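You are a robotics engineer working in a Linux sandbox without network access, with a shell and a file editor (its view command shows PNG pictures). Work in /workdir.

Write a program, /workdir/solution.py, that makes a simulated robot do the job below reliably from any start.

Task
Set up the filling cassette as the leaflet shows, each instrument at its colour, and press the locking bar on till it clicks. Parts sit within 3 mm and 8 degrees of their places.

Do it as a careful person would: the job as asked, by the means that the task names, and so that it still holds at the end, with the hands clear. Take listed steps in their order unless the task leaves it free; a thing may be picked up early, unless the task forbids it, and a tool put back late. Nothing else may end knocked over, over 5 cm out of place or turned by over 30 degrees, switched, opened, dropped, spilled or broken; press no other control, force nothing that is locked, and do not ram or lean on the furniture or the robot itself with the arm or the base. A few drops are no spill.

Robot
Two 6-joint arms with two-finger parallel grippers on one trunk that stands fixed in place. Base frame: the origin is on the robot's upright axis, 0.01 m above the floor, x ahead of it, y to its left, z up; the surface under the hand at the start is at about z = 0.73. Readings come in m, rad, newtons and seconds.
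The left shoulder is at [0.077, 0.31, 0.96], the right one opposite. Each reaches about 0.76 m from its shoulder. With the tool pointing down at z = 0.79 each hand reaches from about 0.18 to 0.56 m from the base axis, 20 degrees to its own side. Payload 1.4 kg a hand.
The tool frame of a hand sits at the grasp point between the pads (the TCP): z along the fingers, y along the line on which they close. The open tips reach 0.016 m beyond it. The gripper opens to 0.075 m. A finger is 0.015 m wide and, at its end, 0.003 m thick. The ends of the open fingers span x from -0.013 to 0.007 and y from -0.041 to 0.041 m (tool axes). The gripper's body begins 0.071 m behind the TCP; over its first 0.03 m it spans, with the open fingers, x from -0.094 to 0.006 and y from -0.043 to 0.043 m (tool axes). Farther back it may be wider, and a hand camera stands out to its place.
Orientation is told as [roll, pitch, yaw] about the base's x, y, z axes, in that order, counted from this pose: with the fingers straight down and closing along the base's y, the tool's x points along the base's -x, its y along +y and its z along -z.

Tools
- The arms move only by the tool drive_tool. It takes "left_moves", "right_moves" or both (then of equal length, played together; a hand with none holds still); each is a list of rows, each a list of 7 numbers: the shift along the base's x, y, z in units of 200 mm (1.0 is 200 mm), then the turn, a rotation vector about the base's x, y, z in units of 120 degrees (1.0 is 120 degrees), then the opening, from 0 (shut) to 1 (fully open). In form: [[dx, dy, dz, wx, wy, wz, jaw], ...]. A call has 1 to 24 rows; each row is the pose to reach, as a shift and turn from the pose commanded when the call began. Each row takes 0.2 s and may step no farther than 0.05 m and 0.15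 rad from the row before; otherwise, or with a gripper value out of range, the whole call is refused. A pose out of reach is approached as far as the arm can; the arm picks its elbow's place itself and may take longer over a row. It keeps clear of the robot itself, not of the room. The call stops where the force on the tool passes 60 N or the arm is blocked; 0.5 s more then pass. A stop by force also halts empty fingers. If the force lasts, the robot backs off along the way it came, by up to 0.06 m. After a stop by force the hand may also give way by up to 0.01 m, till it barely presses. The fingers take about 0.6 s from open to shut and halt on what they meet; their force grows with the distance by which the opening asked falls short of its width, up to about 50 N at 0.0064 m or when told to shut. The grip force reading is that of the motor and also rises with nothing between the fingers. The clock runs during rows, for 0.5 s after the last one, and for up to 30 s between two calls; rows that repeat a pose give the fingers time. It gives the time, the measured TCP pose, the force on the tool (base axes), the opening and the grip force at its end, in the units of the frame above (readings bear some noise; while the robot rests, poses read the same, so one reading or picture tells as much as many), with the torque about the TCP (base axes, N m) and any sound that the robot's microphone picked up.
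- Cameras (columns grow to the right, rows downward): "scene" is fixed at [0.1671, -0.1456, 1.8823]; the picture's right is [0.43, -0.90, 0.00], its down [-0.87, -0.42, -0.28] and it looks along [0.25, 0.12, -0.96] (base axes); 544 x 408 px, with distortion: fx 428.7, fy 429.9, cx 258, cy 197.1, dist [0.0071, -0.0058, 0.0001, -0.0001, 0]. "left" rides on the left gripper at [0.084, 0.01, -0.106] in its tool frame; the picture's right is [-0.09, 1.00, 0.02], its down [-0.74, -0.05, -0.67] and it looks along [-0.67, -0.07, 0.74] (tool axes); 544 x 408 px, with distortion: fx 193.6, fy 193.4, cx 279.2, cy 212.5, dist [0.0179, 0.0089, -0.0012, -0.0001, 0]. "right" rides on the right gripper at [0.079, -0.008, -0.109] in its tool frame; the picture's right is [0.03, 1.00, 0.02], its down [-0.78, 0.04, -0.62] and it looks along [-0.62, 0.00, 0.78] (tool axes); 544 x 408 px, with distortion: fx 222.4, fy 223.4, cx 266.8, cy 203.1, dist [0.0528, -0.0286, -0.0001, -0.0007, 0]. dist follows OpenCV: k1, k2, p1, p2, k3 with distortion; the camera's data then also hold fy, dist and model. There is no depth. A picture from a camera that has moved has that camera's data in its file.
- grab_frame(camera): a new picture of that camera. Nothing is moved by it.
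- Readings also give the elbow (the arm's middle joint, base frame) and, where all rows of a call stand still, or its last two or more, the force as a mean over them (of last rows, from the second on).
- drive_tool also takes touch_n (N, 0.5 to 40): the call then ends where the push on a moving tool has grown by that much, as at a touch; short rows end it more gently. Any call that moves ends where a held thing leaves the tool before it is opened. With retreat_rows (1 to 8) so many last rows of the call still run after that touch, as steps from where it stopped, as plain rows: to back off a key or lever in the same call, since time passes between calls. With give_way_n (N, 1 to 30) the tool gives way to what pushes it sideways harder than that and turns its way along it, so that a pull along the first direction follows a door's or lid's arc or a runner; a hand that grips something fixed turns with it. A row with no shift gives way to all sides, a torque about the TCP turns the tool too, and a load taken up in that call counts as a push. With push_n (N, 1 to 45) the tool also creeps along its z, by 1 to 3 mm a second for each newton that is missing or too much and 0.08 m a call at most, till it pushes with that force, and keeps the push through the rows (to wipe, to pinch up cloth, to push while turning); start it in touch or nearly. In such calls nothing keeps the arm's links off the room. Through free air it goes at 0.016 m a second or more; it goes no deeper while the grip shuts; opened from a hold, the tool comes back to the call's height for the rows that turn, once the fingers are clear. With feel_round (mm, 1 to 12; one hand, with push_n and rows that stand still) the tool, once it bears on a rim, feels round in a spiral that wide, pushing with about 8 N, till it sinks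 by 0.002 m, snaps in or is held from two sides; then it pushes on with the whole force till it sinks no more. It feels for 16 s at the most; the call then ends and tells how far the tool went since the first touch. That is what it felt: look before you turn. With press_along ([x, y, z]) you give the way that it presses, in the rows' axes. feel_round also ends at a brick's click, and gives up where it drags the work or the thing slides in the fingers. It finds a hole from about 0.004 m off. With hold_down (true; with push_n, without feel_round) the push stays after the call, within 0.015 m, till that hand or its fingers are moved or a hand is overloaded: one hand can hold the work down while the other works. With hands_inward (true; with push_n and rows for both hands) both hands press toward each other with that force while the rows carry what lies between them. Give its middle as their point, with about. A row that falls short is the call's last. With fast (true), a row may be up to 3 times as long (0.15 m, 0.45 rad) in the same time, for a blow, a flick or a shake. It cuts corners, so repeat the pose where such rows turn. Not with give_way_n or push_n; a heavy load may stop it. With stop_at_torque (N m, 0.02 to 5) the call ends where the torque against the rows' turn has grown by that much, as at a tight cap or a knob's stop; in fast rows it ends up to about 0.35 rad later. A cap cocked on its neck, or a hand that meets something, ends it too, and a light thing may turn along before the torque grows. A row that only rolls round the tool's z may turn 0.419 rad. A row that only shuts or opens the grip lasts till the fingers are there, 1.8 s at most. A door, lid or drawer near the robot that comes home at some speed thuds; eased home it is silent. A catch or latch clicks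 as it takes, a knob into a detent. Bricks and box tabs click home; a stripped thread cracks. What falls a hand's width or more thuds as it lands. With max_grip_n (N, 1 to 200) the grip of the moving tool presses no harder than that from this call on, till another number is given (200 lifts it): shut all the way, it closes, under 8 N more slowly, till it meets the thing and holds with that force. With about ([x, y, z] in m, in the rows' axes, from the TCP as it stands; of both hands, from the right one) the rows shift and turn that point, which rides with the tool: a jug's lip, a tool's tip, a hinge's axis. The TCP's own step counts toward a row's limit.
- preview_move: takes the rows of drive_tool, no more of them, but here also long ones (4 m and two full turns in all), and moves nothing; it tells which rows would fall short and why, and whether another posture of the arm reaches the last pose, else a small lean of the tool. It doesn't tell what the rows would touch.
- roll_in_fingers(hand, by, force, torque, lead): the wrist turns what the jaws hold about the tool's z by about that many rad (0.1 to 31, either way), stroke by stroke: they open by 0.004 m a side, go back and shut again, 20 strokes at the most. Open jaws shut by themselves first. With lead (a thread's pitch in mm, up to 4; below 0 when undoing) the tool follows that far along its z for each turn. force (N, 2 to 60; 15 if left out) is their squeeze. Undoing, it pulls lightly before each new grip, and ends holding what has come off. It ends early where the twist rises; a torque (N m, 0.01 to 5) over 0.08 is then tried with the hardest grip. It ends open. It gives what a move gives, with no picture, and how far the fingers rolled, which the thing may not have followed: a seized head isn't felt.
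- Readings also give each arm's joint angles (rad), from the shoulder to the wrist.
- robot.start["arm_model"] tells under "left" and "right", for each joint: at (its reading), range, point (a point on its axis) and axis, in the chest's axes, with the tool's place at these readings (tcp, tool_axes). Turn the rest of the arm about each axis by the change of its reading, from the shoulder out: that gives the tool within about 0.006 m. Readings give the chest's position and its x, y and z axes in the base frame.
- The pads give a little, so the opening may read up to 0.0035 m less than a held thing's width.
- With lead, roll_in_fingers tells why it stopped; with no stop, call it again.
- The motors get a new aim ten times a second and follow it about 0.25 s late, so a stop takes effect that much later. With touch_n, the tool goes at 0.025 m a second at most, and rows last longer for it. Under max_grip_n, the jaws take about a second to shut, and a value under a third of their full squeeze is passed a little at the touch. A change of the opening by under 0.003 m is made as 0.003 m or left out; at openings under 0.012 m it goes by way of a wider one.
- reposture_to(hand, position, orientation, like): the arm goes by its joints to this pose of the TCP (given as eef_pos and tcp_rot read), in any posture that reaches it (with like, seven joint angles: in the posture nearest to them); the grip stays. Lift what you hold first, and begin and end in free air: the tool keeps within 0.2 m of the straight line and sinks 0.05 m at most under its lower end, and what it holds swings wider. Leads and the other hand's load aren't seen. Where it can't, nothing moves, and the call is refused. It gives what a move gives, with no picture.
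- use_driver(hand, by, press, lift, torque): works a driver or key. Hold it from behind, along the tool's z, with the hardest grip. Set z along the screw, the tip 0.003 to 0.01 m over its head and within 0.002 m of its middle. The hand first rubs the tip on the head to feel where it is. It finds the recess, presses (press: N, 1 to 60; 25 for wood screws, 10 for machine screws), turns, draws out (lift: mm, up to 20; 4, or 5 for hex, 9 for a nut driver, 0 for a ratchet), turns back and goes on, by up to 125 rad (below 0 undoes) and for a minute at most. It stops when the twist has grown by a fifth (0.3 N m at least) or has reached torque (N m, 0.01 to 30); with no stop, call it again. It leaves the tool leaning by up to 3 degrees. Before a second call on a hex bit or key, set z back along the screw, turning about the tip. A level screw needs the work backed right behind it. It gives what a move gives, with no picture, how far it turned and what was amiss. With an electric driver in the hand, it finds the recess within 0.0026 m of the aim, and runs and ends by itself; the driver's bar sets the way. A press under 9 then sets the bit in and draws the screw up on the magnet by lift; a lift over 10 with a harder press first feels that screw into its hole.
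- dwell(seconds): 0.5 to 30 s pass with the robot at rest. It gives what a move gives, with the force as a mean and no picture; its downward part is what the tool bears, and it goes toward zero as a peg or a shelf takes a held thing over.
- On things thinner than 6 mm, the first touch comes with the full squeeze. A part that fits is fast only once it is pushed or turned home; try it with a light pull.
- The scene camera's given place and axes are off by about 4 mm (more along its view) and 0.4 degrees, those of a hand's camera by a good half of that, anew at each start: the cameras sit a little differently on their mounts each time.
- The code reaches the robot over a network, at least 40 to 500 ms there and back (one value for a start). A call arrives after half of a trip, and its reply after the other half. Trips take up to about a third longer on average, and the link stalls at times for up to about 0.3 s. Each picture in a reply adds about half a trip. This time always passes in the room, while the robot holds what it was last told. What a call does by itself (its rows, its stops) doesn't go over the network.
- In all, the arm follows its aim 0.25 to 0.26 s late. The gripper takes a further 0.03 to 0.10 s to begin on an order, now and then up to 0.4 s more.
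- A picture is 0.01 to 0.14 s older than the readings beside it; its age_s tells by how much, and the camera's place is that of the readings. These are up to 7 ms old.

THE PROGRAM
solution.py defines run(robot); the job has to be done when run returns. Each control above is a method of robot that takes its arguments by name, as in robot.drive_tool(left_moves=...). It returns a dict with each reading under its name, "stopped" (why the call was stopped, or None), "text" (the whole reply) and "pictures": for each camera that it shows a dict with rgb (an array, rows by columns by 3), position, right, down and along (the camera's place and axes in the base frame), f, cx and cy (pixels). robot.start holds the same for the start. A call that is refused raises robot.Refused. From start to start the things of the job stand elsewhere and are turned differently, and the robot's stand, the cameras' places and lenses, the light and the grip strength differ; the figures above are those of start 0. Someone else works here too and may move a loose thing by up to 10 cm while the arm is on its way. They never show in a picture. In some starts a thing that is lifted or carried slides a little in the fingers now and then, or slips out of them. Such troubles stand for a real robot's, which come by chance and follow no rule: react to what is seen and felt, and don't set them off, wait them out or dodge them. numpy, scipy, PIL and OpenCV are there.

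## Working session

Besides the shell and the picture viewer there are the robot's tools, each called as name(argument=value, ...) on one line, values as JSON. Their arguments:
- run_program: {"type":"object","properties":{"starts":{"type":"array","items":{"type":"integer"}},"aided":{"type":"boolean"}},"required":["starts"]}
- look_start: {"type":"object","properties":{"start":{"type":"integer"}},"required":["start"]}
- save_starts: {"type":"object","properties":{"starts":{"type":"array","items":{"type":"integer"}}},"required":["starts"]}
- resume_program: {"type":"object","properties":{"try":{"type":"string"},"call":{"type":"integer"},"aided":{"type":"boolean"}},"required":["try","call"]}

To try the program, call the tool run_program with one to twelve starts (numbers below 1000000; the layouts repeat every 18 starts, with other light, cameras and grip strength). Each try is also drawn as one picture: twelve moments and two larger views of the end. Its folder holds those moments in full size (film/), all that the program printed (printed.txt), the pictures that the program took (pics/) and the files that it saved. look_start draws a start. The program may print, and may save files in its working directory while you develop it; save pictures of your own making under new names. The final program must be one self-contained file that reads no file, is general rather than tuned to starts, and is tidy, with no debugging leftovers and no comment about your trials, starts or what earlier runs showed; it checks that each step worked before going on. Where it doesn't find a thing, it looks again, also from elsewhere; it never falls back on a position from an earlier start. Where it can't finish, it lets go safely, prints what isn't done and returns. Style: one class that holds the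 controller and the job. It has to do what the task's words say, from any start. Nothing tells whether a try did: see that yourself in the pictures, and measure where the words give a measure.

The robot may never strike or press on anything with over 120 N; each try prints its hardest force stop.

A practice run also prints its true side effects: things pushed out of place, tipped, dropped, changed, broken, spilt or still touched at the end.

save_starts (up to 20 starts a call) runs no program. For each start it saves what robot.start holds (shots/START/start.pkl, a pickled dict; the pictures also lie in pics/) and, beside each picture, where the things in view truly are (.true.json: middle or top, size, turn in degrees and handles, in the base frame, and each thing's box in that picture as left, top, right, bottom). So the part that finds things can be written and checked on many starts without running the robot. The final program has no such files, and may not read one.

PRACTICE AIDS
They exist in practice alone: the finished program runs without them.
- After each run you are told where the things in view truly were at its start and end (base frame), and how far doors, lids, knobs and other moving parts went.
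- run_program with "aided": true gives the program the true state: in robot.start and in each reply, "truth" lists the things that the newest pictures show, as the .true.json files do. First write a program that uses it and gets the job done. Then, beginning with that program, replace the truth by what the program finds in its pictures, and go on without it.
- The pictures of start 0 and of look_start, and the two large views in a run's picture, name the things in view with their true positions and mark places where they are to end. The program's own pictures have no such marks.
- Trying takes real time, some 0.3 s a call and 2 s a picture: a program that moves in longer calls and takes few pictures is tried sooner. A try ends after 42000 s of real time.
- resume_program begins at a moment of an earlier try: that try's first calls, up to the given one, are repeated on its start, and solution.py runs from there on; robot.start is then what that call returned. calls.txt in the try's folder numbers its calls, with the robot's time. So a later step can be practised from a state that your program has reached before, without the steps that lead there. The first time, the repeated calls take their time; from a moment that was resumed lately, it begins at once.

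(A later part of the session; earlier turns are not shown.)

```bash
cd /workdir && ls && cat build.sh && wc -l src/*.py dev/*.py
```

```text
__pycache__
build.sh
cal1.pkl
cal16.pkl
cal7.pkl
cam.py
cas0.py
dev
job.py
kin.py
m1.py
m2.py
m3.py
m4.pkl
m4.py
m5.py
m6.py
p1.py
pics
rec.py
runs
shots
solution.py
src
start0
t1.py
t2.py
t3.py
t4.py
tab.py
tab.txt
tomo.py
v
xp.py
z.py
#!/bin/bash
cd /workdir
cat src/*.py dev/base.py > job.py
if [ -n "$1" ]; then cat job.py $(for t in "$@"; do echo dev/$t.py; done) > solution.py; else cat src/*.py | grep -v '#dev$' > solution.py; fi
python3 -m py_compile solution.py
  170 src/1a_geo.py
  128 src/1b_shapes.py
  205 src/2a_vis.py
  192 src/2b_parts.py
   59 src/2c_plan.py
  209 src/3a_job.py
  180 src/3b_job.py
  157 src/3c_job.py
   24 dev/base.py
   15 dev/full.py
   25 dev/model.py
 1364 total
```

```bash
cd /workdir && cat src/1a_geo.py src/1b_shapes.py
```

```text
"""Sets up the dental filling cassette: rails, instruments, small fittings, locking bar.

The slotted floor of the cassette serves as a measuring target for the hand cameras. It first
calibrates both arms, and then guides every held part into its seat. Lengths are in metres;
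tables of shapes are in millimetres at nominal size, and the common scale is measured.
"""
from types import SimpleNamespace as Record

import cv2
import numpy as np
from numpy.linalg import inv, norm
from scipy.optimize import least_squares
from scipy.spatial import ConvexHull
from scipy.spatial.transform import Rotation

MM = 0.001
UP = np.array([0.0, 0.0, 1.0])
HANDS = ("right", "left")
SIDE = {"left": 1.0, "right": -1.0}


# ---------------------------------------------------------------- poses

def rot(vector):
    return cv2.Rodrigues(np.array(vector, float))[0]


def rotvec(R):
    return Rotation.from_matrix(R).as_rotvec()


def pose(position=(0, 0, 0), R=np.eye(3)):
    T = np.eye(4)
    T[:3, :3], T[:3, 3] = R, position
    return T


def twist(v):
    return pose(v[:3], rot(v[3:]))


def untwist(T):
    return np.r_[T[:3, 3], rotvec(T[:3, :3])]


def turn(axis, degrees):
    return pose(R=rot(np.eye(3)["xyz".index(axis)] * np.radians(degrees)))


def raised(T, height):
    return pose(UP * height) @ T


def apply(T, points):
    return np.asarray(points) @ T[:3, :3].T + T[:3, 3]


def difference(A, B):
    """Shift and turn, in base axes, that lead from pose B to pose A."""
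    return np.r_[A[:3, 3] - B[:3, 3], rotvec(A[:3, :3] @ B[:3, :3].T)]


def nudged(T, v):
    return pose(T[:3, 3] + v[:3], rot(v[3:]) @ T[:3, :3])


def wrap(angle):
    return (angle + np.pi) % (2 * np.pi) - np.pi


DOWN = turn("y", 180)

# ---------------------------------------------------------------- arms

UPPER_ARM, FOREARM, FOREARM_BEND = 0.264, np.hypot(0.06, 0.245), np.arctan2(0.06, 0.245)
LINKS = np.array([[0, 0, 0], [0.02, 0, 0], [0, 0, UPPER_ARM], [-0.06, 0, 0.245], [0, 0, 0.074], [0, 0, 0]])
AXES = np.eye(3)[[2, 1, 1, 1, 0, 2]]
WRIST_TO_TCP = np.array([0.044, 0, 0.1663])
JAW = 0.075
FINGER_TIP = np.array([5.5, 39.5, 16.3]) * MM
PAD = np.array([-0.8, 0, 9.3]) * MM


def shoulder(hand):
    return np.array([0.06, 0.3 * SIDE[hand], 0.96])


def chain(hand, q):
    """The tool's pose, and a point on and the direction of each joint's axis."""
    R, p, points, axes = np.eye(3), shoulder(hand), [], []
    for link, axis, angle in zip(LINKS, AXES, q):
        p = p + R @ link
        R = R @ rot(axis * angle)
        points.append(p)
        axes.append(R @ axis)
    return pose(p + R @ WRIST_TO_TCP, R), np.array(points), np.array(axes)


def joints(hand, T):
    """Joint angles for tool poses (..., 4, 4), and the least margin to a limit in rad."""
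    R = T[..., :3, :3]
    wrist = T[..., :3, 3] - R @ WRIST_TO_TCP - shoulder(hand)
    q1 = np.arctan2(wrist[..., 1], wrist[..., 0])
    c, s = np.cos(q1)[..., None], np.sin(q1)[..., None]
    ahead, across = c * R[..., 0, :] + s * R[..., 1, :], c * R[..., 1, :] - s * R[..., 0, :]
    q5, q6 = -np.arcsin(np.clip(across[..., 2], -1, 1)), np.arctan2(across[..., 0], across[..., 1])
    pitch = np.arctan2(ahead[..., 2], R[..., 2, 2]) % (2 * np.pi)
    out = np.hypot(wrist[..., 0], wrist[..., 1]) - LINKS[1, 0] - LINKS[4, 2] * np.sin(pitch)
    rise = wrist[..., 2] - LINKS[4, 2] * np.cos(pitch)
    cosine = (out ** 2 + rise ** 2 - UPPER_ARM ** 2 - FOREARM ** 2) / (2 * UPPER_ARM * FOREARM)
    bend = np.arccos(np.clip(cosine, -1, 1))
    q2 = np.arctan2(out, rise) - np.arctan2(FOREARM * np.sin(bend), UPPER_ARM + FOREARM * np.cos(bend))
    q3 = bend + FOREARM_BEND
    q4 = pitch - q2 - q3
    margin = np.min([bend - 0.2 - 5 * np.maximum(cosine - 1, 0), 3.05 - q3, 1.53 - abs(q4), 1.5 - abs(q5),
                     2.05 - abs(q6)], axis=0)
    return np.stack([q1, q2, q3, q4, q5, q6], -1), margin


def gravity_torque(hand, q):
    tool, points, axes = chain(hand, q)
    centres = np.array([points[1], (points[1] + points[2]) / 2, (points[2] + points[3]) / 2, points[4],
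                        points[4] + 0.03 * tool[:3, 2], apply(tool, [-0.035, 0, -0.1])])
    weights = -9.8 * np.outer([0, 1.4, 1.0, 0.45, 0.4, 0.7], UP)
    return np.array([np.cross(centres[j:] - points[j], weights[j:]).sum(0) @ axes[j] for j in range(6)])


def path(hand, A, B, step):
    """Poses from A to B: the wrist goes straight, and the tool turns the way its joints allow."""
    qa, qb = joints(hand, A)[0], joints(hand, B)[0]
    swing = (qb[0] - qb[5]) - (qa[0] - qa[5])
    quaternion = Rotation.from_matrix(B[:3, :3] @ A[:3, :3].T).as_quat()
    swing += wrap(2 * np.arctan2(quaternion[2], quaternion[3]) - swing)
    lean = rotvec(rot(-UP * swing) @ B[:3, :3] @ A[:3, :3].T)
    start, end = apply(A, -WRIST_TO_TCP), apply(B, -WRIST_TO_TCP)
    angle = np.hypot(swing, norm(lean))
    count = int(max((norm(end - start) + 0.12 * abs(swing) + 0.18 * norm(lean)) / step, angle / 0.13)) + 1
    poses = []
    for t in np.arange(1, count + 1) / count:
        T = pose(start + t * (end - start), rot(UP * swing * t) @ rot(lean * t) @ A[:3, :3]) @ pose(WRIST_TO_TCP)
        T[2, 3] = A[2, 3] + t * (B[2, 3] - A[2, 3])
        poses.append(T)
    return poses


def gripper_hulls(gap):
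    """Convex pieces of the fingers and of the gripper's body, in the tool frame."""
    sections = [(16.3, -8, 3.3), (0, -21, 5.5), (-13, -31, 7), (-45, -55, 22), (-56, -92, 25), (-70, -92, 25)]
    rings = [[(x, y, z) for x in (back, 6.5) for y in (0, thick)] for z, back, thick in sections]
    pieces = [np.array(a + b) * MM + [0, gap / 2, 0] for a, b in zip(rings, rings[1:])]
    return pieces + [p * [1, -1, 1] for p in pieces] + [box((-94, 7), (-50, 50), (-130, -56)) * MM]


def gripper_points(gap):
    """Points on the fingers, the gripper's body and the camera, in the tool frame."""
    hulls = gripper_hulls(gap) + [box((0, 95), (-24, 24), (-135, -100)) * MM]
    lines = [np.linspace(a, b, int(norm(a - b) / (0.006 - 0.2 * hull[:, 2].max())) + 2)
             for hull in hulls for i, a in enumerate(hull) for j, b in enumerate(hull[:i]) if i ^ j in (1, 2, 4)]
    return np.unique(np.vstack(lines).round(5), axis=0)


def shaken(hand, A, B, count, strength=1.0):
    """Poses from A to B with a fading tremor of the joints, which frees them from their friction."""
    poses = []
    for k in range(count):
        T = nudged(A, difference(B, A) * min((k + 1) / (0.6 * count), 1))
        q = joints(hand, T)[0]
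        tremor = np.array([4, 7, 10, 10, 10, 14]) * MM * strength * (1 - k / (count - 1)) * (-1) ** k
        poses += [nudged(T, difference(chain(hand, q + tremor)[0], chain(hand, q)[0]))] * 2
    return poses


# ---------------------------------------------------------------- shapes

def box(xs, ys, zs):
    return np.array([(x, y, z) for x in xs for y in ys for z in zs], float)


def circle(radius, z, x=0.0, y=0.0, count=32):
    a = np.arange(count) * 2 * np.pi / count
    return np.c_[x + radius * np.cos(a), y + radius * np.sin(a), np.full(count, float(z))]


def lathed(*profile):
    return np.vstack([circle(radius, z) for radius, z in profile])


def rim(radius, z, side, x=0.0):
    """Edges of a circle on a level face; the part's colour lies within it (side 1) or around it (side -1)."""
    points = circle(radius, z, x, count=int(2.5 * radius) + 8)[::side]
    return [(a, b, UP, UP) for a, b in zip(points, np.roll(points, -1, 0))]


def make_shape(pieces, marks=()):
    """A body of convex pieces: their planes, and points along its edges with the two faces' normals."""
    planes, samples = [], []
    edges = [(*mark, -1) for mark in marks]
    for index, piece in enumerate(pieces):
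        hull = ConvexHull(piece)
        planes.append(np.unique(hull.equations.round(5), axis=0))
        for face, normal in enumerate(hull.equations[:, :3]):
            for corner, other in enumerate(hull.neighbors[face]):
                a, b = piece[np.delete(hull.simplices[face], corner)]
                if np.cross(b - a, normal) @ hull.equations[other, :3] < 0:
                    a, b = b, a
                if other > face and normal @ hull.equations[other, :3] < 0.9999:
                    edges.append((a, b, normal, hull.equations[other, :3], index))
    for a, b, left, right, index in edges:
        count = int(norm(b - a) / 3) + 1
        for t in (np.arange(count) + 0.5) / count:
            point = a + t * (b - a)
            if index < 0 or all((p @ np.r_[point, 1]).max() > 0.01 for i, p in enumerate(planes) if i != index):
                samples.append((point, (b - a) / count, left, right))
    points, steps, left, right = np.moveaxis(samples, 1, 0)
    corners = np.vstack(pieces)
    return Record(pieces=pieces, planes=planes, points=points, steps=steps, left=left, right=right,
                  corners=corners[ConvexHull(corners).vertices])


def rail_shape():
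    teeth = []
    for x in range(-104, 105, 26):
        ends = np.clip([x - 7.4, x + 7.4], -104, 104)
        teeth.append(np.vstack([box(ends, (-6, 6), (8.9, 15.8)), box(ends + [1.7, -1.7], (-6, 6), (19.4,))]))
    return make_shape([box((-104, 104), (-6, 6), (0, 8.9))] + teeth)


def handle_shape():
    """An instrument's handle along x, with its eight grey rings."""
    marks = []
    for x in (-32, -28, -24, -20, 20, 24, 28, 32):
        for side in (-1, 1):
            points = circle(5.1, x + 0.7 * side, count=12)[::side, [2, 0, 1]]
            for a, b in zip(points, np.roll(points, -1, 0)):
                normal = (a + b) * [0, 1, 1] / norm((a + b)[1:])
                marks.append((a, b, normal, normal))
    return make_shape([lathed((2, -55), (4.9, -49.7), (4.9, 49.7), (2, 55))[:, [2, 0, 1]]], marks)


def make_kind(shape, grips, entry, turns=(0, 180), faces=(), extra=()):
    """What parts of one form have in common.

    grips: middle, direction of the jaws, width, how far the tips reach below the middle, and cost.
    entry: the height over its seat at which the part meets the seat's guides.
    turns: the angles about z that leave the part as it is. faces: the other ways in which it may lie.
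    """
    return Record(shape=shape, grips=grips, entry=entry, turns=[turn("z", angle) for angle in turns],
                  rests=[np.eye(4)] + [turn(*face) for face in faces], solids=shape.pieces + list(extra))


def round_grips(height, width):
    return [((0, 0, height), (np.cos(a), np.sin(a), 0), width, reach, cost)
            for a in np.radians(np.arange(0, 180, 15)) for reach, cost in ((8, 0), (3, 0.6))]


ALONG, ACROSS = np.eye(3)[:2]
RAIL = make_kind(rail_shape(), entry=7, faces=[("x", 90), ("x", 180)],
                 grips=[((0, 0, 14), ALONG, 15, 4.5, 0)] + [((x, 0, 11), ACROSS, 12, 7, 0.3 + abs(x) / 20)
                                                            for x in (-26, 0, 26)])
BAR = make_kind(make_shape([box((-117, 117), (-8, 8), (0, 8.7)), box((-19.6, 19.6), (-5.8, 5.8), (9.8, 19))],
                           rim(4, 8.7, -1, -109) + rim(4, 8.7, -1, 109)), entry=9.5, faces=[("x", 90)],
                grips=[((0, 0, 14), ALONG, 40, 4.5, 0), ((0, 0, 14), ACROSS, 12, 4.5, 0.6)])
HANDLE = make_kind(handle_shape(), entry=9, extra=[box((-84, 84), (-6, 6), (-1, 1))],
                   grips=[((x, 0, 0), (0, np.cos(a), np.sin(a)), 10, reach, abs(x) / 20 + 4 * abs(a) + (8 - reach) / 4)
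                          for x in (-20, -13, 0, 13, 20) for a in np.arange(-2, 3) * np.pi / 16 for reach in (8, 4.3)])
CUP = make_kind(make_shape([lathed((15, 0), (15, 25.6))], rim(12, 25.6, -1)), round_grips(18, 30), entry=7,
                turns=range(0, 360, 15), faces=[("x", 90)])
HOLDER = make_kind(make_shape([lathed((12, 0), (12, 33.3))], rim(6.9, 33.8, -1) + rim(8.95, 33.35, 1)),
                   round_grips(21, 24), entry=7, turns=range(0, 360, 15), faces=[("x", 90)])
STAND = make_kind(make_shape([box((-11.7, 11.7), (-21.6, 21.6), (0.3, 24.5))]), entry=7, faces=[("y", 90), ("x", 90)],
                  grips=[((0, 0, 17), axis, width, reach, cost + (8 - reach) / 8)
                         for axis, width, cost in ((ALONG, 24, 0.2), (ACROSS, 44, 0)) for reach in (8, 3)],
                  extra=[box((-8, 8), (-16, 16), (24, 38))])

COLOURS = ("red", "orange", "yellow", "green", "blue", "purple", "white", "black")
HUES = {"red": (1, 12, 0.45), "orange": (26, 11, 0.45), "yellow": (51, 11, 0.45), "green": (131, 20, 0.36),
        "blue": (216, 16, 0.48), "purple": (267, 18, 0.35), "teal": (174, 18, 0.45), "pink": (335, 16, 0.27),
        "copper": (7, 12, 0.55)}
LANES = -115.0 + 26 * np.arange(8)
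PATCHES = np.array([[(x, y, 0) for y in (-79, 79)] for x in LANES[:6]])
SLOTS = np.array([(x, y, 0) for x in range(-135, 136, 10) for y in range(-60, 61, 20)], float)
FLOOR_HEIGHT = 6.0
CASSETTE = ([box((-145, 145), (-95, 95), (-FLOOR_HEIGHT, 0)), box((100, 135), (-75, 81), (0, 7))]
            + [box((140 * side, 145 * side), (-95, 95), (0, 18)) for side in (-1, 1)]
            + [box((-145, 145), (90 * side, 95 * side), (0, 18)) for side in (-1, 1)]
            + [box((x - 8, x + 8), (y - 9, y + 9), (0, 7)) for x in (-102, 54) for y in (-40, 40)]
            + [circle(radius, top, x) for x in (-133, 85) for radius, top in ((5.5, 20.5), (3.3, 30))])


def make_parts():
    """The parts in the leaflet's order, each with its seat in the cassette."""
    rows = [("rail", RAIL, "teal", (-24, y, 0), 0) for y in (40, -40)]
    rows += [(colour + " instrument", HANDLE, colour, (x, 0, 14), 90) for colour, x in zip(COLOURS, LANES)]
    rows += [("pellet holder", HOLDER, "line", (117, -59.5, 0), 0), ("liner cup", CUP, "blue", (117, -2.6, 0), 0),
             ("bur stand", STAND, "copper", (117, 55, 0), 0), ("locking bar", BAR, "pink", (-24, 0, 20.5), 0)]
    return [Record(name=name, kind=kind, colour=colour, place=np.array(place), yaw=yaw, pose=None, last=None,
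                   turns=kind.turns[:1] if colour == "red" else kind.turns, seated=False)
            for name, kind, colour, place, yaw in rows]
```

```bash
cd /workdir && cat src/2a_vis.py
```

```text
# ---------------------------------------------------------------- pictures

def project(view, points):
    """Pixels of points given in the base frame."""
    X = apply(inv(view.camera), points)
    x, y = np.moveaxis(X[..., :2] / np.maximum(X[..., 2:], 1e-3), -1, 0)
    k1, k2, p1, p2, k3 = view.dist
    r = np.minimum(x * x + y * y, 3.5)
    gain = 1 + r * (k1 + r * (k2 + r * k3))
    return np.stack([view.K[0, 0] * (x * gain + 2 * p1 * x * y + p2 * (r + 2 * x * x)) + view.K[0, 2],
                     view.K[1, 1] * (y * gain + p1 * (r + 2 * y * y) + 2 * p2 * x * y) + view.K[1, 2]], -1)


def sample(image, pixels):
    """Interpolated values at pixels (..., 2); zero outside of the picture."""
    grid = np.clip(pixels, -50, 5000).astype(np.float32).reshape(-1, pixels.shape[-2], 2)
    return cv2.remap(image, grid, None, cv2.INTER_LINEAR).reshape(pixels.shape[:-1] + image.shape[2:])


def blur(image, sigma):
    return cv2.GaussianBlur(image, (0, 0), sigma)


def plane_grid(xs, ys, z=0.0):
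    x, y = np.meshgrid(xs, ys)
    return np.stack([x, y, np.full_like(x, z, dtype=float)], -1)


def cover(view, hulls, margin):
    """Mask of the pixels that convex bodies hide."""
    mask = np.zeros(view.rgb.shape[:2], np.uint8)
    for hull in hulls:
        if apply(inv(view.camera), hull)[:, 2].min() > 0.005:
            outline = cv2.convexHull(np.round(np.clip(project(view, hull), -3000, 3000) * 8).astype(np.int32))
            cv2.fillConvexPoly(mask, outline, 1, shift=3)
    disc = cv2.getStructuringElement(cv2.MORPH_ELLIPSE, (2 * margin + 1, 2 * margin + 1))
    return cv2.dilate(mask, disc).astype(np.float32)


def likeness(view, colour):
    """From 0 to 1: how much each pixel looks like this colour. "line" stands for thin dark lines."""
    if colour not in view.maps:
        rgb = blur(view.rgb, 0.6)
        a, b = rgb[..., 0] - 0.5 * (rgb[..., 1] + rgb[..., 2]), 0.866 * (rgb[..., 1] - rgb[..., 2])
        saturation = np.hypot(a, b) / (rgb.max(-1) + 12)
        light = np.log(view.rgb.mean(-1) + 15)
        if colour in HUES:
            hue, width, usual = HUES[colour]
            off = wrap(np.arctan2(b, a) - np.radians(hue)) / np.radians(width)
            result = np.clip((saturation / usual - 0.5) / 0.4, 0, 1) * np.exp(-0.25 * np.square(off * off))
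        else:
            if colour == "line":
                contrast = 2.5 * cv2.morphologyEx(light, cv2.MORPH_BLACKHAT, np.ones((5, 5)))
            elif colour == "black":
                contrast = 1.2 * (cv2.blur(light, (41, 41)) - light) + 0.2
            else:
                contrast = 1.5 * (light - cv2.blur(light, (41, 41))) + 0.35
            result = np.clip(contrast, 0, 1) * np.clip((0.24 - saturation) / 0.12, 0, 1)
        view.maps[colour] = result.astype(np.float32)
    return view.maps[colour]


def peak_offset(before, at, after):
    return 0.5 * (before - after) / np.minimum(before + after - 2 * at, -1e-9)


def finger_tips(views):
    """Where the camera, as it is said to sit, sees the middle between the open finger tips."""
    view = views[0]
    image = np.percentile([v.rgb.max(-1) for v in views], 70, axis=0).astype(np.float32)
    tips = []
    for side in (-1, 1):
        grid = plane_grid(side * FINGER_TIP[1] + np.arange(-14, 14, 0.1) * MM, np.arange(36, -4, -0.1) * MM,
                          FINGER_TIP[0])[..., [2, 0, 1]]
        patch = sample(image, project(view, apply(view.tool, grid)))
        dark, bright = np.percentile(patch[-60:], 10), np.median(patch[:150])
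        labels = cv2.connectedComponents((patch < (dark + bright) / 2).astype(np.uint8))[1]
        if bright < dark + 25 or not labels[-1].any():
            return None
        rows, columns = np.nonzero(labels == np.bincount(labels[-1][labels[-1] > 0]).argmax())
        tips.append(grid[rows.min(), int(round(columns[rows < rows.min() + 12].mean()))])
    eye = (inv(view.tool) @ view.camera)[:3, 3]
    middle = eye + ((tips[0] + tips[1]) / 2 - eye) * 2 * FINGER_TIP[1] / (tips[1][1] - tips[0][1])
    return middle if abs(tips[0][2] - tips[1][2]) < 2 * MM else None


# ---------------------------------------------------------------- finding the cassette

def patch_maps(view):
    return [likeness(view, colour) for colour in COLOURS[:6]]


def patch_score(view, T, unit, free):
    """About the number of colour patches that show where this pose of the cassette puts them."""
    probes = np.array([(x, y, 0) for x in (-6.5, 6.5, -13, 13) for y in (-3, 3)])
    signs = np.repeat([0.25, -0.25], 4)
    total = 0.0
    for image, centres in zip(patch_maps(view), PATCHES):
        pixels = project(view, apply(T, (centres[:, None] + probes) * unit))
        total += np.maximum((sample(image, pixels) * sample(free, pixels)) @ signs, 0).sum()
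    return total


def cassette_candidates(view, height, unit):
    """Poses on the table at which the rows of colour patches may lie, best first."""
    cell = 0.004
    grid = plane_grid(np.arange(0.15, 0.85, cell), np.arange(-0.6, 0.6, cell), height)
    pixels = project(view, grid)
    maps = [sample(m * view.free, pixels) for m in patch_maps(view)]
    maps = [np.clip(blur(m, 2) - 2.5 * blur(m, 6), 0, 0.2) for m in maps]
    found = []
    for yaw in range(0, 360, 5):
        for stretch in (0.88, 1.0, 1.12):
            total = 0
            for image, centres in zip(maps, PATCHES):
                for x, y, _ in apply(turn("z", yaw), centres) * unit * stretch / cell:
                    total = total + np.roll(image, (-round(y), -round(x)), (0, 1))
            found.append((total.max(), yaw, grid.reshape(-1, 3)[total.argmax()]))
    kept = []
    for _, yaw, place in sorted(found, key=lambda f: -f[0]):
        T = pose(place) @ turn("z", yaw)
        if all(norm(difference(T, other) * [1, 1, 1, 0, 0, 0.1]) > 0.03 for other in kept):
            kept.append(T)
    return kept[:3]


def align_patches(view, T, unit):
    """Random search for the pose near T that lays the patches on their colours."""
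    rng = np.random.default_rng(0)
    spread = np.array([0.01] * 3 + [0.04] * 3)
    points = apply(inv(view.camera) @ T, PATCHES.reshape(-1, 3) * unit)
    tries = rng.normal(size=(6000, 6)) * spread
    for sigma in (6, 5, 4, 3, 3, 3, 3):
        moved = points @ Rotation.from_rotvec(-tries[:, 3:]).as_matrix() + tries[:, None, :3]
        pixels = project(view, apply(view.camera, moved))
        score = sum(sample(blur(m, sigma) - blur(m, 3 * sigma), pixels[:, 2 * i:2 * i + 2]).sum(1)
                    for i, m in enumerate(patch_maps(view)))
        best = tries[np.argsort(0.02 * ((tries / spread) ** 2).sum(1) - score)[:60]]
        jitter = rng.multivariate_normal(np.zeros(6), np.cov(best.T) / 2, 3000)
        tries = np.vstack([best, best[rng.integers(60, size=3000)] + jitter])
    return view.camera @ twist(tries[0]) @ inv(view.camera) @ T


def match_slots(view, T, unit, free):
    """The floor's slots that are found near their expected places, and their pixels."""
    pixels = project(view, apply(T, plane_grid(np.arange(-300, 300), np.arange(-160, 160)) * unit / 2))
    floor = np.log(sample(view.rgb.mean(-1), pixels) + 10)
    usable = cv2.erode(sample(free, pixels), np.ones((33, 13))) > 0.99
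    x, y = np.meshgrid(np.arange(-9, 10) / 2, np.arange(-19, 20) / 2)
    template = np.clip((np.hypot(x, np.maximum(abs(y) - 5, 0)) - 1.9) / 1.5, -0.5, 0.5).astype(np.float32)
    match = cv2.matchTemplate(floor, template, cv2.TM_CCOEFF_NORMED)
    slots, seen = [], []
    for slot in SLOTS:
        u, v = int(2 * slot[0] + 300), int(2 * slot[1] + 160)
        w = match[v - 35:v - 2, u - 19:u + 2]
        a, b = np.unravel_index(w.argmax(), w.shape)
        if usable[v, u] and w[a, b] > 0.75 and 0 < a < 32 and 0 < b < 20:
            shift = [b - 10 + peak_offset(*w[a, b - 1:b + 2]), a - 16 + peak_offset(*w[a - 1:a + 2, b]), 0]
            slots.append(slot)
            seen.append(slot + np.array(shift) / 2)
    if len(slots) < 12:
        return None
    slots, seen = np.array(slots), np.array(seen)
    shifts = seen - slots
    agree = norm(shifts[:, None] - shifts, axis=-1) < 4
    keep = agree[agree.sum(1).argmax()]
    return slots[keep] * unit, project(view, apply(T, seen[keep] * unit))


def lock_slots(view, T, unit, free, scales):
    """Refines the cassette's pose on its slots; gives it with the number of slots that fit."""
    for scale in scales:
        found = match_slots(view, T, unit, free)
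        if found is None:
            return T, 0
        slots, pixels = found
        fit = least_squares(lambda v: np.r_[(project(view, apply(T @ twist(v), slots)) - pixels).ravel(), 10 * v],
                            np.zeros(6), loss="cauchy", f_scale=scale, x_scale=0.01, max_nfev=15)
        T = T @ twist(fit.x)
    return T, int((norm(fit.fun[:-6].reshape(-1, 2), axis=1) < 0.5).sum())


def fit_cassette(view, guess, unit, free):
    """The cassette's pose near a guess, or None. The patches tell which slot is which."""
    T, count = lock_slots(view, guess, unit, free, (1.5, 0.6))
    if count < 12:
        return None
    options = [T @ pose([x * unit, y * unit, 0]) for x in (0, -10, 10, -20, 20) for y in (0, -20, 20)]
    scores = [patch_score(view, option, unit, free) for option in options]
    best = np.argmax([s - 30 * norm(difference(o, guess)[:3]) for s, o in zip(scores, options)])
    T, count = lock_slots(view, options[best], unit, free, (0.25,))
    return T if count >= 14 and scores[best] > 0.9 and T[2, 2] > 0.98 else None


def search_cassette(view, guess, unit, free):
    """The cassette's pose near the guess or, failing that, anywhere on the table; or None."""
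    T = fit_cassette(view, align_patches(view, guess, unit), unit, free)
    if T is not None and patch_score(view, T, unit, free) > 2.5:
        return T
    for candidate in cassette_candidates(view, guess[2, 3], unit):
        T = fit_cassette(view, align_patches(view, candidate, unit), unit, free)
        if T is not None and patch_score(view, T, unit, free) > 2.5:
            return T
    return None
```

```bash
cd /workdir && cat src/2b_parts.py src/2c_plan.py
```

```text
# ---------------------------------------------------------------- finding parts

def hidden(shape, eye, points):
    """Whether the body lies between the eye and each point, all in the body's frame."""
    result = np.zeros(len(points), bool)
    for planes in shape.planes:
        near, far = points @ planes[:, :3].T + planes[:, 3] + 0.15, planes[:, :3] @ eye + planes[:, 3]
        crossing = near / (near - far + 1e-9)
        enter = np.where(near > 0, np.where(far > 0, 2, crossing), 0).max(1)
        leave = np.where((near <= 0) & (far > 0), crossing, 1).min(1)
        result |= enter < leave
    return result


def outline(view, shape, T, unit, others):
    """The points on a body's edges that the camera sees. Normals point out of the body's colour."""
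    sight = apply(inv(T), view.camera[:3, 3]) / unit - shape.points
    sight /= norm(sight, axis=1, keepdims=True)
    left, right = (sight * shape.left).sum(1), (sight * shape.right).sum(1)
    bend = (shape.left * shape.right).sum(1)
    border = np.where(bend > 0.99995, left > 0.35, (left > 0) != (right > 0))
    index = np.flatnonzero(border | ((bend < 0.75) & (np.minimum(left, right) > 0.12)))
    index = index[~hidden(shape, apply(inv(T), view.camera[:3, 3]) / unit, shape.points[index])]
    points = apply(T, shape.points[index] * unit)
    pixels = project(view, points)
    along = project(view, points + shape.steps[index] @ T[:3, :3].T * unit) - pixels
    lengths = norm(along, axis=1) + 1e-6
    normals = along[:, ::-1] * [-1, 1] * (np.where(left[index] > 0, 1, -1) / lengths)[:, None]
    seen = (sample(view.free, pixels[:, None] + normals[:, None] * [[-2], [2]]).min(1) > 0.99)
    seen &= apply(inv(view.camera), points)[:, 2] > 0.02
    for other in others:
        if norm(other.pose[:3, 3] - T[:3, 3]) < 0.15:
            back = inv(other.pose)
            seen &= ~hidden(other.kind.shape, apply(back, view.camera[:3, 3]) / unit, apply(back, points) / unit)
    return Record(points=points[seen], pixels=pixels[seen], normals=normals[seen], border=border[index][seen],
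                  weights=np.minimum(lengths[seen] / 3, 1), share=lengths[seen].sum() / lengths.sum())


def pixel_slopes(view, edges, frame, spread):
    """How the edge points' pixels move when the body moves by one spread along or about the frame's axes."""
    moves = [frame @ twist(step) @ inv(frame) for step in np.diag(spread) * 0.01]
    return np.stack([project(view, apply(move, edges.points)) - edges.pixels for move in moves], -1) * 100


def gradients(image, sigma):
    smooth = blur(image, sigma)
    return cv2.Sobel(smooth, -1, 1, 0, ksize=1) / 2, cv2.Sobel(smooth, -1, 0, 1, ksize=1) / 2


def edge_tensor(view, sigma):
    """Strength and direction of the picture's edges, above their local mean."""
    if sigma not in view.maps:
        gx, gy = gradients(np.log(view.rgb + 25), 0.6)
        tensor = np.stack([(gx * gx).mean(-1), (gx * gy).mean(-1), (gy * gy).mean(-1)], -1)
        strength = np.sqrt(tensor[..., :1] + tensor[..., 2:])
        tensor *= view.free[..., None] / ((strength + 0.01) * (strength + 0.08))
        view.maps[sigma] = blur(tensor, 0.7 * sigma) - blur(tensor, 3 * sigma)
    return view.maps[sigma]


def search_edges(view, edges, slopes, colour, start, width, sigma):
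    """Random search for the move, in spreads, that lays the outline on the picture's edges and colour."""
    rng = np.random.default_rng(0)
    across = (slopes * edges.normals[..., None]).sum(1)
    leverage = (across @ inv(across.T * edges.weights @ across + 20 * np.eye(6)) * across).sum(1)
    importance = np.cumsum(edges.weights * (leverage + 1e-9) ** 0.7)
    chosen = np.searchsorted(importance, (np.arange(200) + 0.5) / 200 * importance[-1])
    nx, ny = edges.normals[chosen].T
    outward = -2.5 * sigma * edges.border[chosen]
    factors = np.stack([nx * nx, 2 * nx * ny, ny * ny], -1) * 2, np.stack([nx * outward, ny * outward], -1)
    images = edge_tensor(view, sigma), np.stack(gradients(likeness(view, colour), sigma), -1) * view.free[..., None]
    tries = rng.normal(size=(1500, 6)) @ width
    tries[0] = 0
    for _ in range(4):
        pixels = edges.pixels[chosen] + np.einsum("ijk,nk->nij", slopes[chosen], tries, optimize=True)
        score = sum(sample(image, pixels).reshape(len(tries), -1) @ factor.ravel() / len(chosen)
                    for image, factor in zip(images, factors))
        best = tries[np.argsort(0.008 * ((start + tries) ** 2).sum(1) - score)[:25]]
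        jitter = rng.multivariate_normal(np.zeros(6), np.cov(best.T) / 2, 500)
        tries = np.vstack([best, best[rng.integers(25, size=500)] + jitter])
    return tries[0]


def match_edges(view, edges):
    """For each edge point: how far along its normal the picture's edge lies, in pixels, and its strength."""
    steps = np.arange(-6, 7) / 2
    tangents = edges.normals[:, ::-1] * [1, -1]
    profile = sum(sample(view.rgb, (edges.pixels + side * tangents)[:, None] + steps[:, None] * edges.normals[:, None])
                  for side in (-1, 0, 1)) / 3
    slope = norm(profile[:, 2:] - profile[:, :-2], axis=-1) / (profile.mean((1, 2))[:, None] + 25)
    peaks = (slope[:, 1:-1] >= slope[:, :-2]) & (slope[:, 1:-1] > slope[:, 2:])
    best = (peaks * slope[:, 1:-1] * np.exp(-steps[2:-2] ** 2 / 3)).argmax(1)
    rows = np.arange(len(best))
    offsets = steps[best + 2] + peak_offset(slope[rows, best], slope[rows, best + 1], slope[rows, best + 2]) / 2
    strength = peaks[rows, best] * slope[rows, best + 1]
    return np.clip(offsets, -3, 3), strength ** 2 / (strength ** 2 + 0.1 ** 2)


def solve_edges(edges, across, offsets, strength, start):
    """The move, in spreads, that fits the matched edges; the outline may also be a little fat or thin."""
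    A, step = np.c_[across, 0.15 * edges.border], np.zeros(7)
    for scale in (1.0, 0.6, 0.4, 0.4):
        weights = edges.weights * strength / (1 + ((offsets - A @ step) / scale) ** 2) / 0.6 ** 2
        step = np.linalg.solve(A.T * weights @ A + np.eye(7), A.T * weights @ offsets - np.r_[start, 0])
    return step[:6]


def fit_part(view, part, guess, frame, spread, unit, others=()):
    """The part's pose near a guess whose spread along and about the frame's axes is given; or None."""
    spread, total, width = np.array(spread, float), np.zeros(6), np.eye(6)
    for sigma in (4, 2, 1, 0, 0, 0):
        T = frame @ twist(total * spread) @ inv(frame) @ guess
        edges = outline(view, part.kind.shape, T, unit, others)
        if edges.weights.sum() < 12:
            return None
        slopes = pixel_slopes(view, edges, frame, spread)
        across = (slopes * edges.normals[..., None]).sum(1)
        stiffness = across.T @ across / len(across)
        if not sigma:
            offsets, strength = match_edges(view, edges)
            total += solve_edges(edges, across, offsets, strength, total)
        elif np.trace(stiffness) > sigma ** 2:
            total += search_edges(view, edges, slopes, part.colour, total, width, sigma)
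            width = np.linalg.cholesky(inv(np.eye(6) + stiffness / (0.4 * sigma) ** 2)).T
    inner, outer = sample(likeness(view, part.colour), edges.pixels + edges.normals * [[[-1]], [[1]]])
    body = cover(view, [apply(T, piece * unit) for piece in part.kind.shape.pieces], 0) * view.free
    return Record(pose=frame @ twist(total * spread) @ inv(frame) @ guess, share=edges.share, moved=norm(total),
                  edge=np.average(strength * np.exp(-(offsets / 0.8) ** 2), weights=edges.weights),
                  tint=np.average(inner - outer, weights=edges.weights * edges.border + 1e-9),
                  fill=(body * likeness(view, part.colour)).sum() / (body.sum() + 1))


def convincing(part, fit):
    """Whether a fit shows the part's edges and its colour."""
    if fit is None:
        return False
    if part.colour in HUES:
        return fit.fill > 0.35 and fit.edge > 0.27 and fit.fill + fit.edge + fit.tint > 1.15
    return fit.edge > 0.36 and fit.tint > 0.1


def resting(kind, rest, unit):
    """The pose of a part that lies this way with its middle over the origin."""
    corners = apply(rest, kind.shape.corners) * unit
    middle = (corners.min(0) + corners.max(0)) / 2
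    return pose(-np.r_[middle[:2], corners[:, 2].min()]) @ rest


def part_candidates(view, part, rest, support, unit):
    """Poses on a support of this height at which the part's colour has about the part's form, best first."""
    cell = 0.001 if part.kind is HOLDER else 0.002
    middle = view.aim[:2]
    lying = resting(part.kind, rest, unit)
    corners = apply(lying, part.kind.shape.corners * unit)
    offsets = np.arange(-110, 111) * 0.002 if cell > MM else np.arange(-160, 161) * cell
    grid = plane_grid(middle[0] + offsets, middle[1] + offsets, support + corners[:, 2].max() * (1 if cell == MM else 0.6))
    image = sample(likeness(view, part.colour) * view.free, project(view, grid))
    size = int(abs(corners).max() / cell) + 12
    upright = rest[2, 2] > 0.9
    found = []
    for yaw in range(0, 1 if upright and len(part.kind.turns) > 2 else 180, 3 if size > 35 else 15):
        T = turn("z", yaw) @ lying
        if part.kind is HOLDER and upright:
            kernel = abs(norm(plane_grid(*[np.arange(-size, size + 1)] * 2), axis=-1) * cell / unit - 8) < 1.2
        else:
            kernel = np.zeros((2 * size + 1,) * 2, np.uint8)
            points = apply(T, part.kind.shape.corners * unit)[:, :2] / cell + size
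            cv2.fillConvexPoly(kernel, cv2.convexHull(np.round(points * 8).astype(np.int32)), 1, shift=3)
        kernel = kernel.astype(np.float32)
        around = cv2.dilate(kernel, np.ones((7, 7))) - kernel
        score = cv2.filter2D(image, -1, kernel / kernel.sum() - 0.8 * around / around.sum(), borderType=cv2.BORDER_CONSTANT)
        peaks = np.argwhere((score == cv2.dilate(score, np.ones((9, 9)))) & (score > max(0.13, score.max() / 2)))
        found += [(score[v, u], pose([*grid[v, u, :2], support]) @ T) for v, u in peaks]
    kept = []
    for _, T in sorted(found, key=lambda f: -f[0]):
        reach = abs(part.kind.shape.corners).max(0) * unit * 0.5 + 0.008
        if len(kept) < 4 and not any((abs((inv(other) @ T)[:3, 3]) < reach).all() for other in kept):
            kept.append(T)
    return kept if upright else kept + [T @ inv(lying) @ turn("z", 180) @ lying for T in kept]


def mirror_lead(view, T, unit):
    """How much more the round head shows at the +x end of the mirror's handle than at the other; or None."""
    strengths = []
    for x in (72.5, -72.5):
        pixels = project(view, apply(T, np.array([circle(radius, 0, x) for radius in np.arange(6.5, 12.6)]) * unit))
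        seen = sample(view.free, pixels).min(0) > 0.99
        steps = abs(np.diff(np.log(sample(view.rgb.mean(-1), pixels) + 25), axis=0)).max(0)
        strengths.append(np.median(steps[seen]) if seen.mean() > 0.6 else None)
    return None if None in strengths else strengths[0] - strengths[1]


# ---------------------------------------------------------------- grips and clearance

PLAY = 3.2 * MM
GRIP_FORCE = 25
CELL, CELLS = 0.0005, 400


def grips(kind, lying, unit):
    """All ways to take a part from above as it lies: tool poses in its frame, with widths and costs."""
    tools, widths, costs = [], [], []
    for middle, axis, width, reach, cost in kind.grips:
        for side in (1, -1):
            x, y, z = side * lying[:3, :3] @ axis
            level = pose(R=rot(UP * np.arctan2(-x, y)) @ rot(ALONG * np.arcsin(np.clip(z, -1, 1))))
            for pitch in range(-30, 46, 5) if abs(z) < 0.42 else ():
                T = level @ turn("y", -pitch) @ DOWN
                lowest = 7 * MM * (abs(T[2, 0]) + abs(T[2, 2]))
                shift = level[:3, 2] * (lowest - reach * unit)
                tools.append(inv(lying) @ pose(apply(lying, np.array(middle) * unit) + shift) @ T @ pose(-PAD))
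                widths.append(width * unit)
                costs.append(cost + ((pitch - 5) / 25) ** 2 + max(pitch - 30, 0) / 4)
    return np.reshape(tools, (-1, 4, 4)), np.array(widths), np.array(costs)


def reach_cost(hand, tools):
    """Zero where the arm takes a tool pose, and one well above it, with ease; infinite where it can't."""
    q, margin = joints(hand, tools)
    margin = np.minimum(margin, joints(hand, raised(tools, 0.06))[1])
    return np.where(margin > 0.06, 20 * np.maximum(0.4 - margin, 0) ** 2 + 0.1 * abs(q[..., 5]), np.inf)


def relief(middle, solids, margin):
    """Map of the heights of bodies around a place, each grown sideways by the margin."""
    heights = np.zeros((2 * CELLS,) * 2, np.float32)
    for solid in sorted(solids, key=lambda s: s[:, 2].max()):
        corners = cv2.convexHull(np.round((solid[:, :2] - middle[:2]) / CELL + CELLS).astype(np.int32))
        cv2.fillConvexPoly(heights, corners, float(solid[:, 2].max()))
        cv2.polylines(heights, [corners], True, float(solid[:, 2].max()), round(2 * margin / CELL))
    return heights


def intrusion(heights, middle, points):
    """How deep points (..., n, 3) reach into the bodies of a relief."""
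    u, v = np.moveaxis(np.clip((points[..., :2] - middle[:2]) / CELL + CELLS + 0.5, 0, 2 * CELLS - 1).astype(int), -1, 0)
    return (heights[v, u] - points[..., 2]).max(-1)


def crowding(room, tools, widths):
    """Zero where the open gripper has ample room; infinite where it would run into something."""
    costs = np.zeros(len(tools))
    for width in set(widths):
        local, chosen = gripper_points(width + 2 * PLAY), widths == width
        points = local @ tools[chosen, :3, :3].transpose(0, 2, 1) + tools[chosen, None, :3, 3]
        points[..., 2] -= np.clip(-0.1 * local[:, 2], 0, 0.008)
        tight, wide = (intrusion(heights, room.middle, points) for heights in room.reliefs)
        costs[chosen] = np.where(tight > 0.3 * MM, np.inf, np.clip(wide / (3 * MM), 0, 1.5))
    return costs
```

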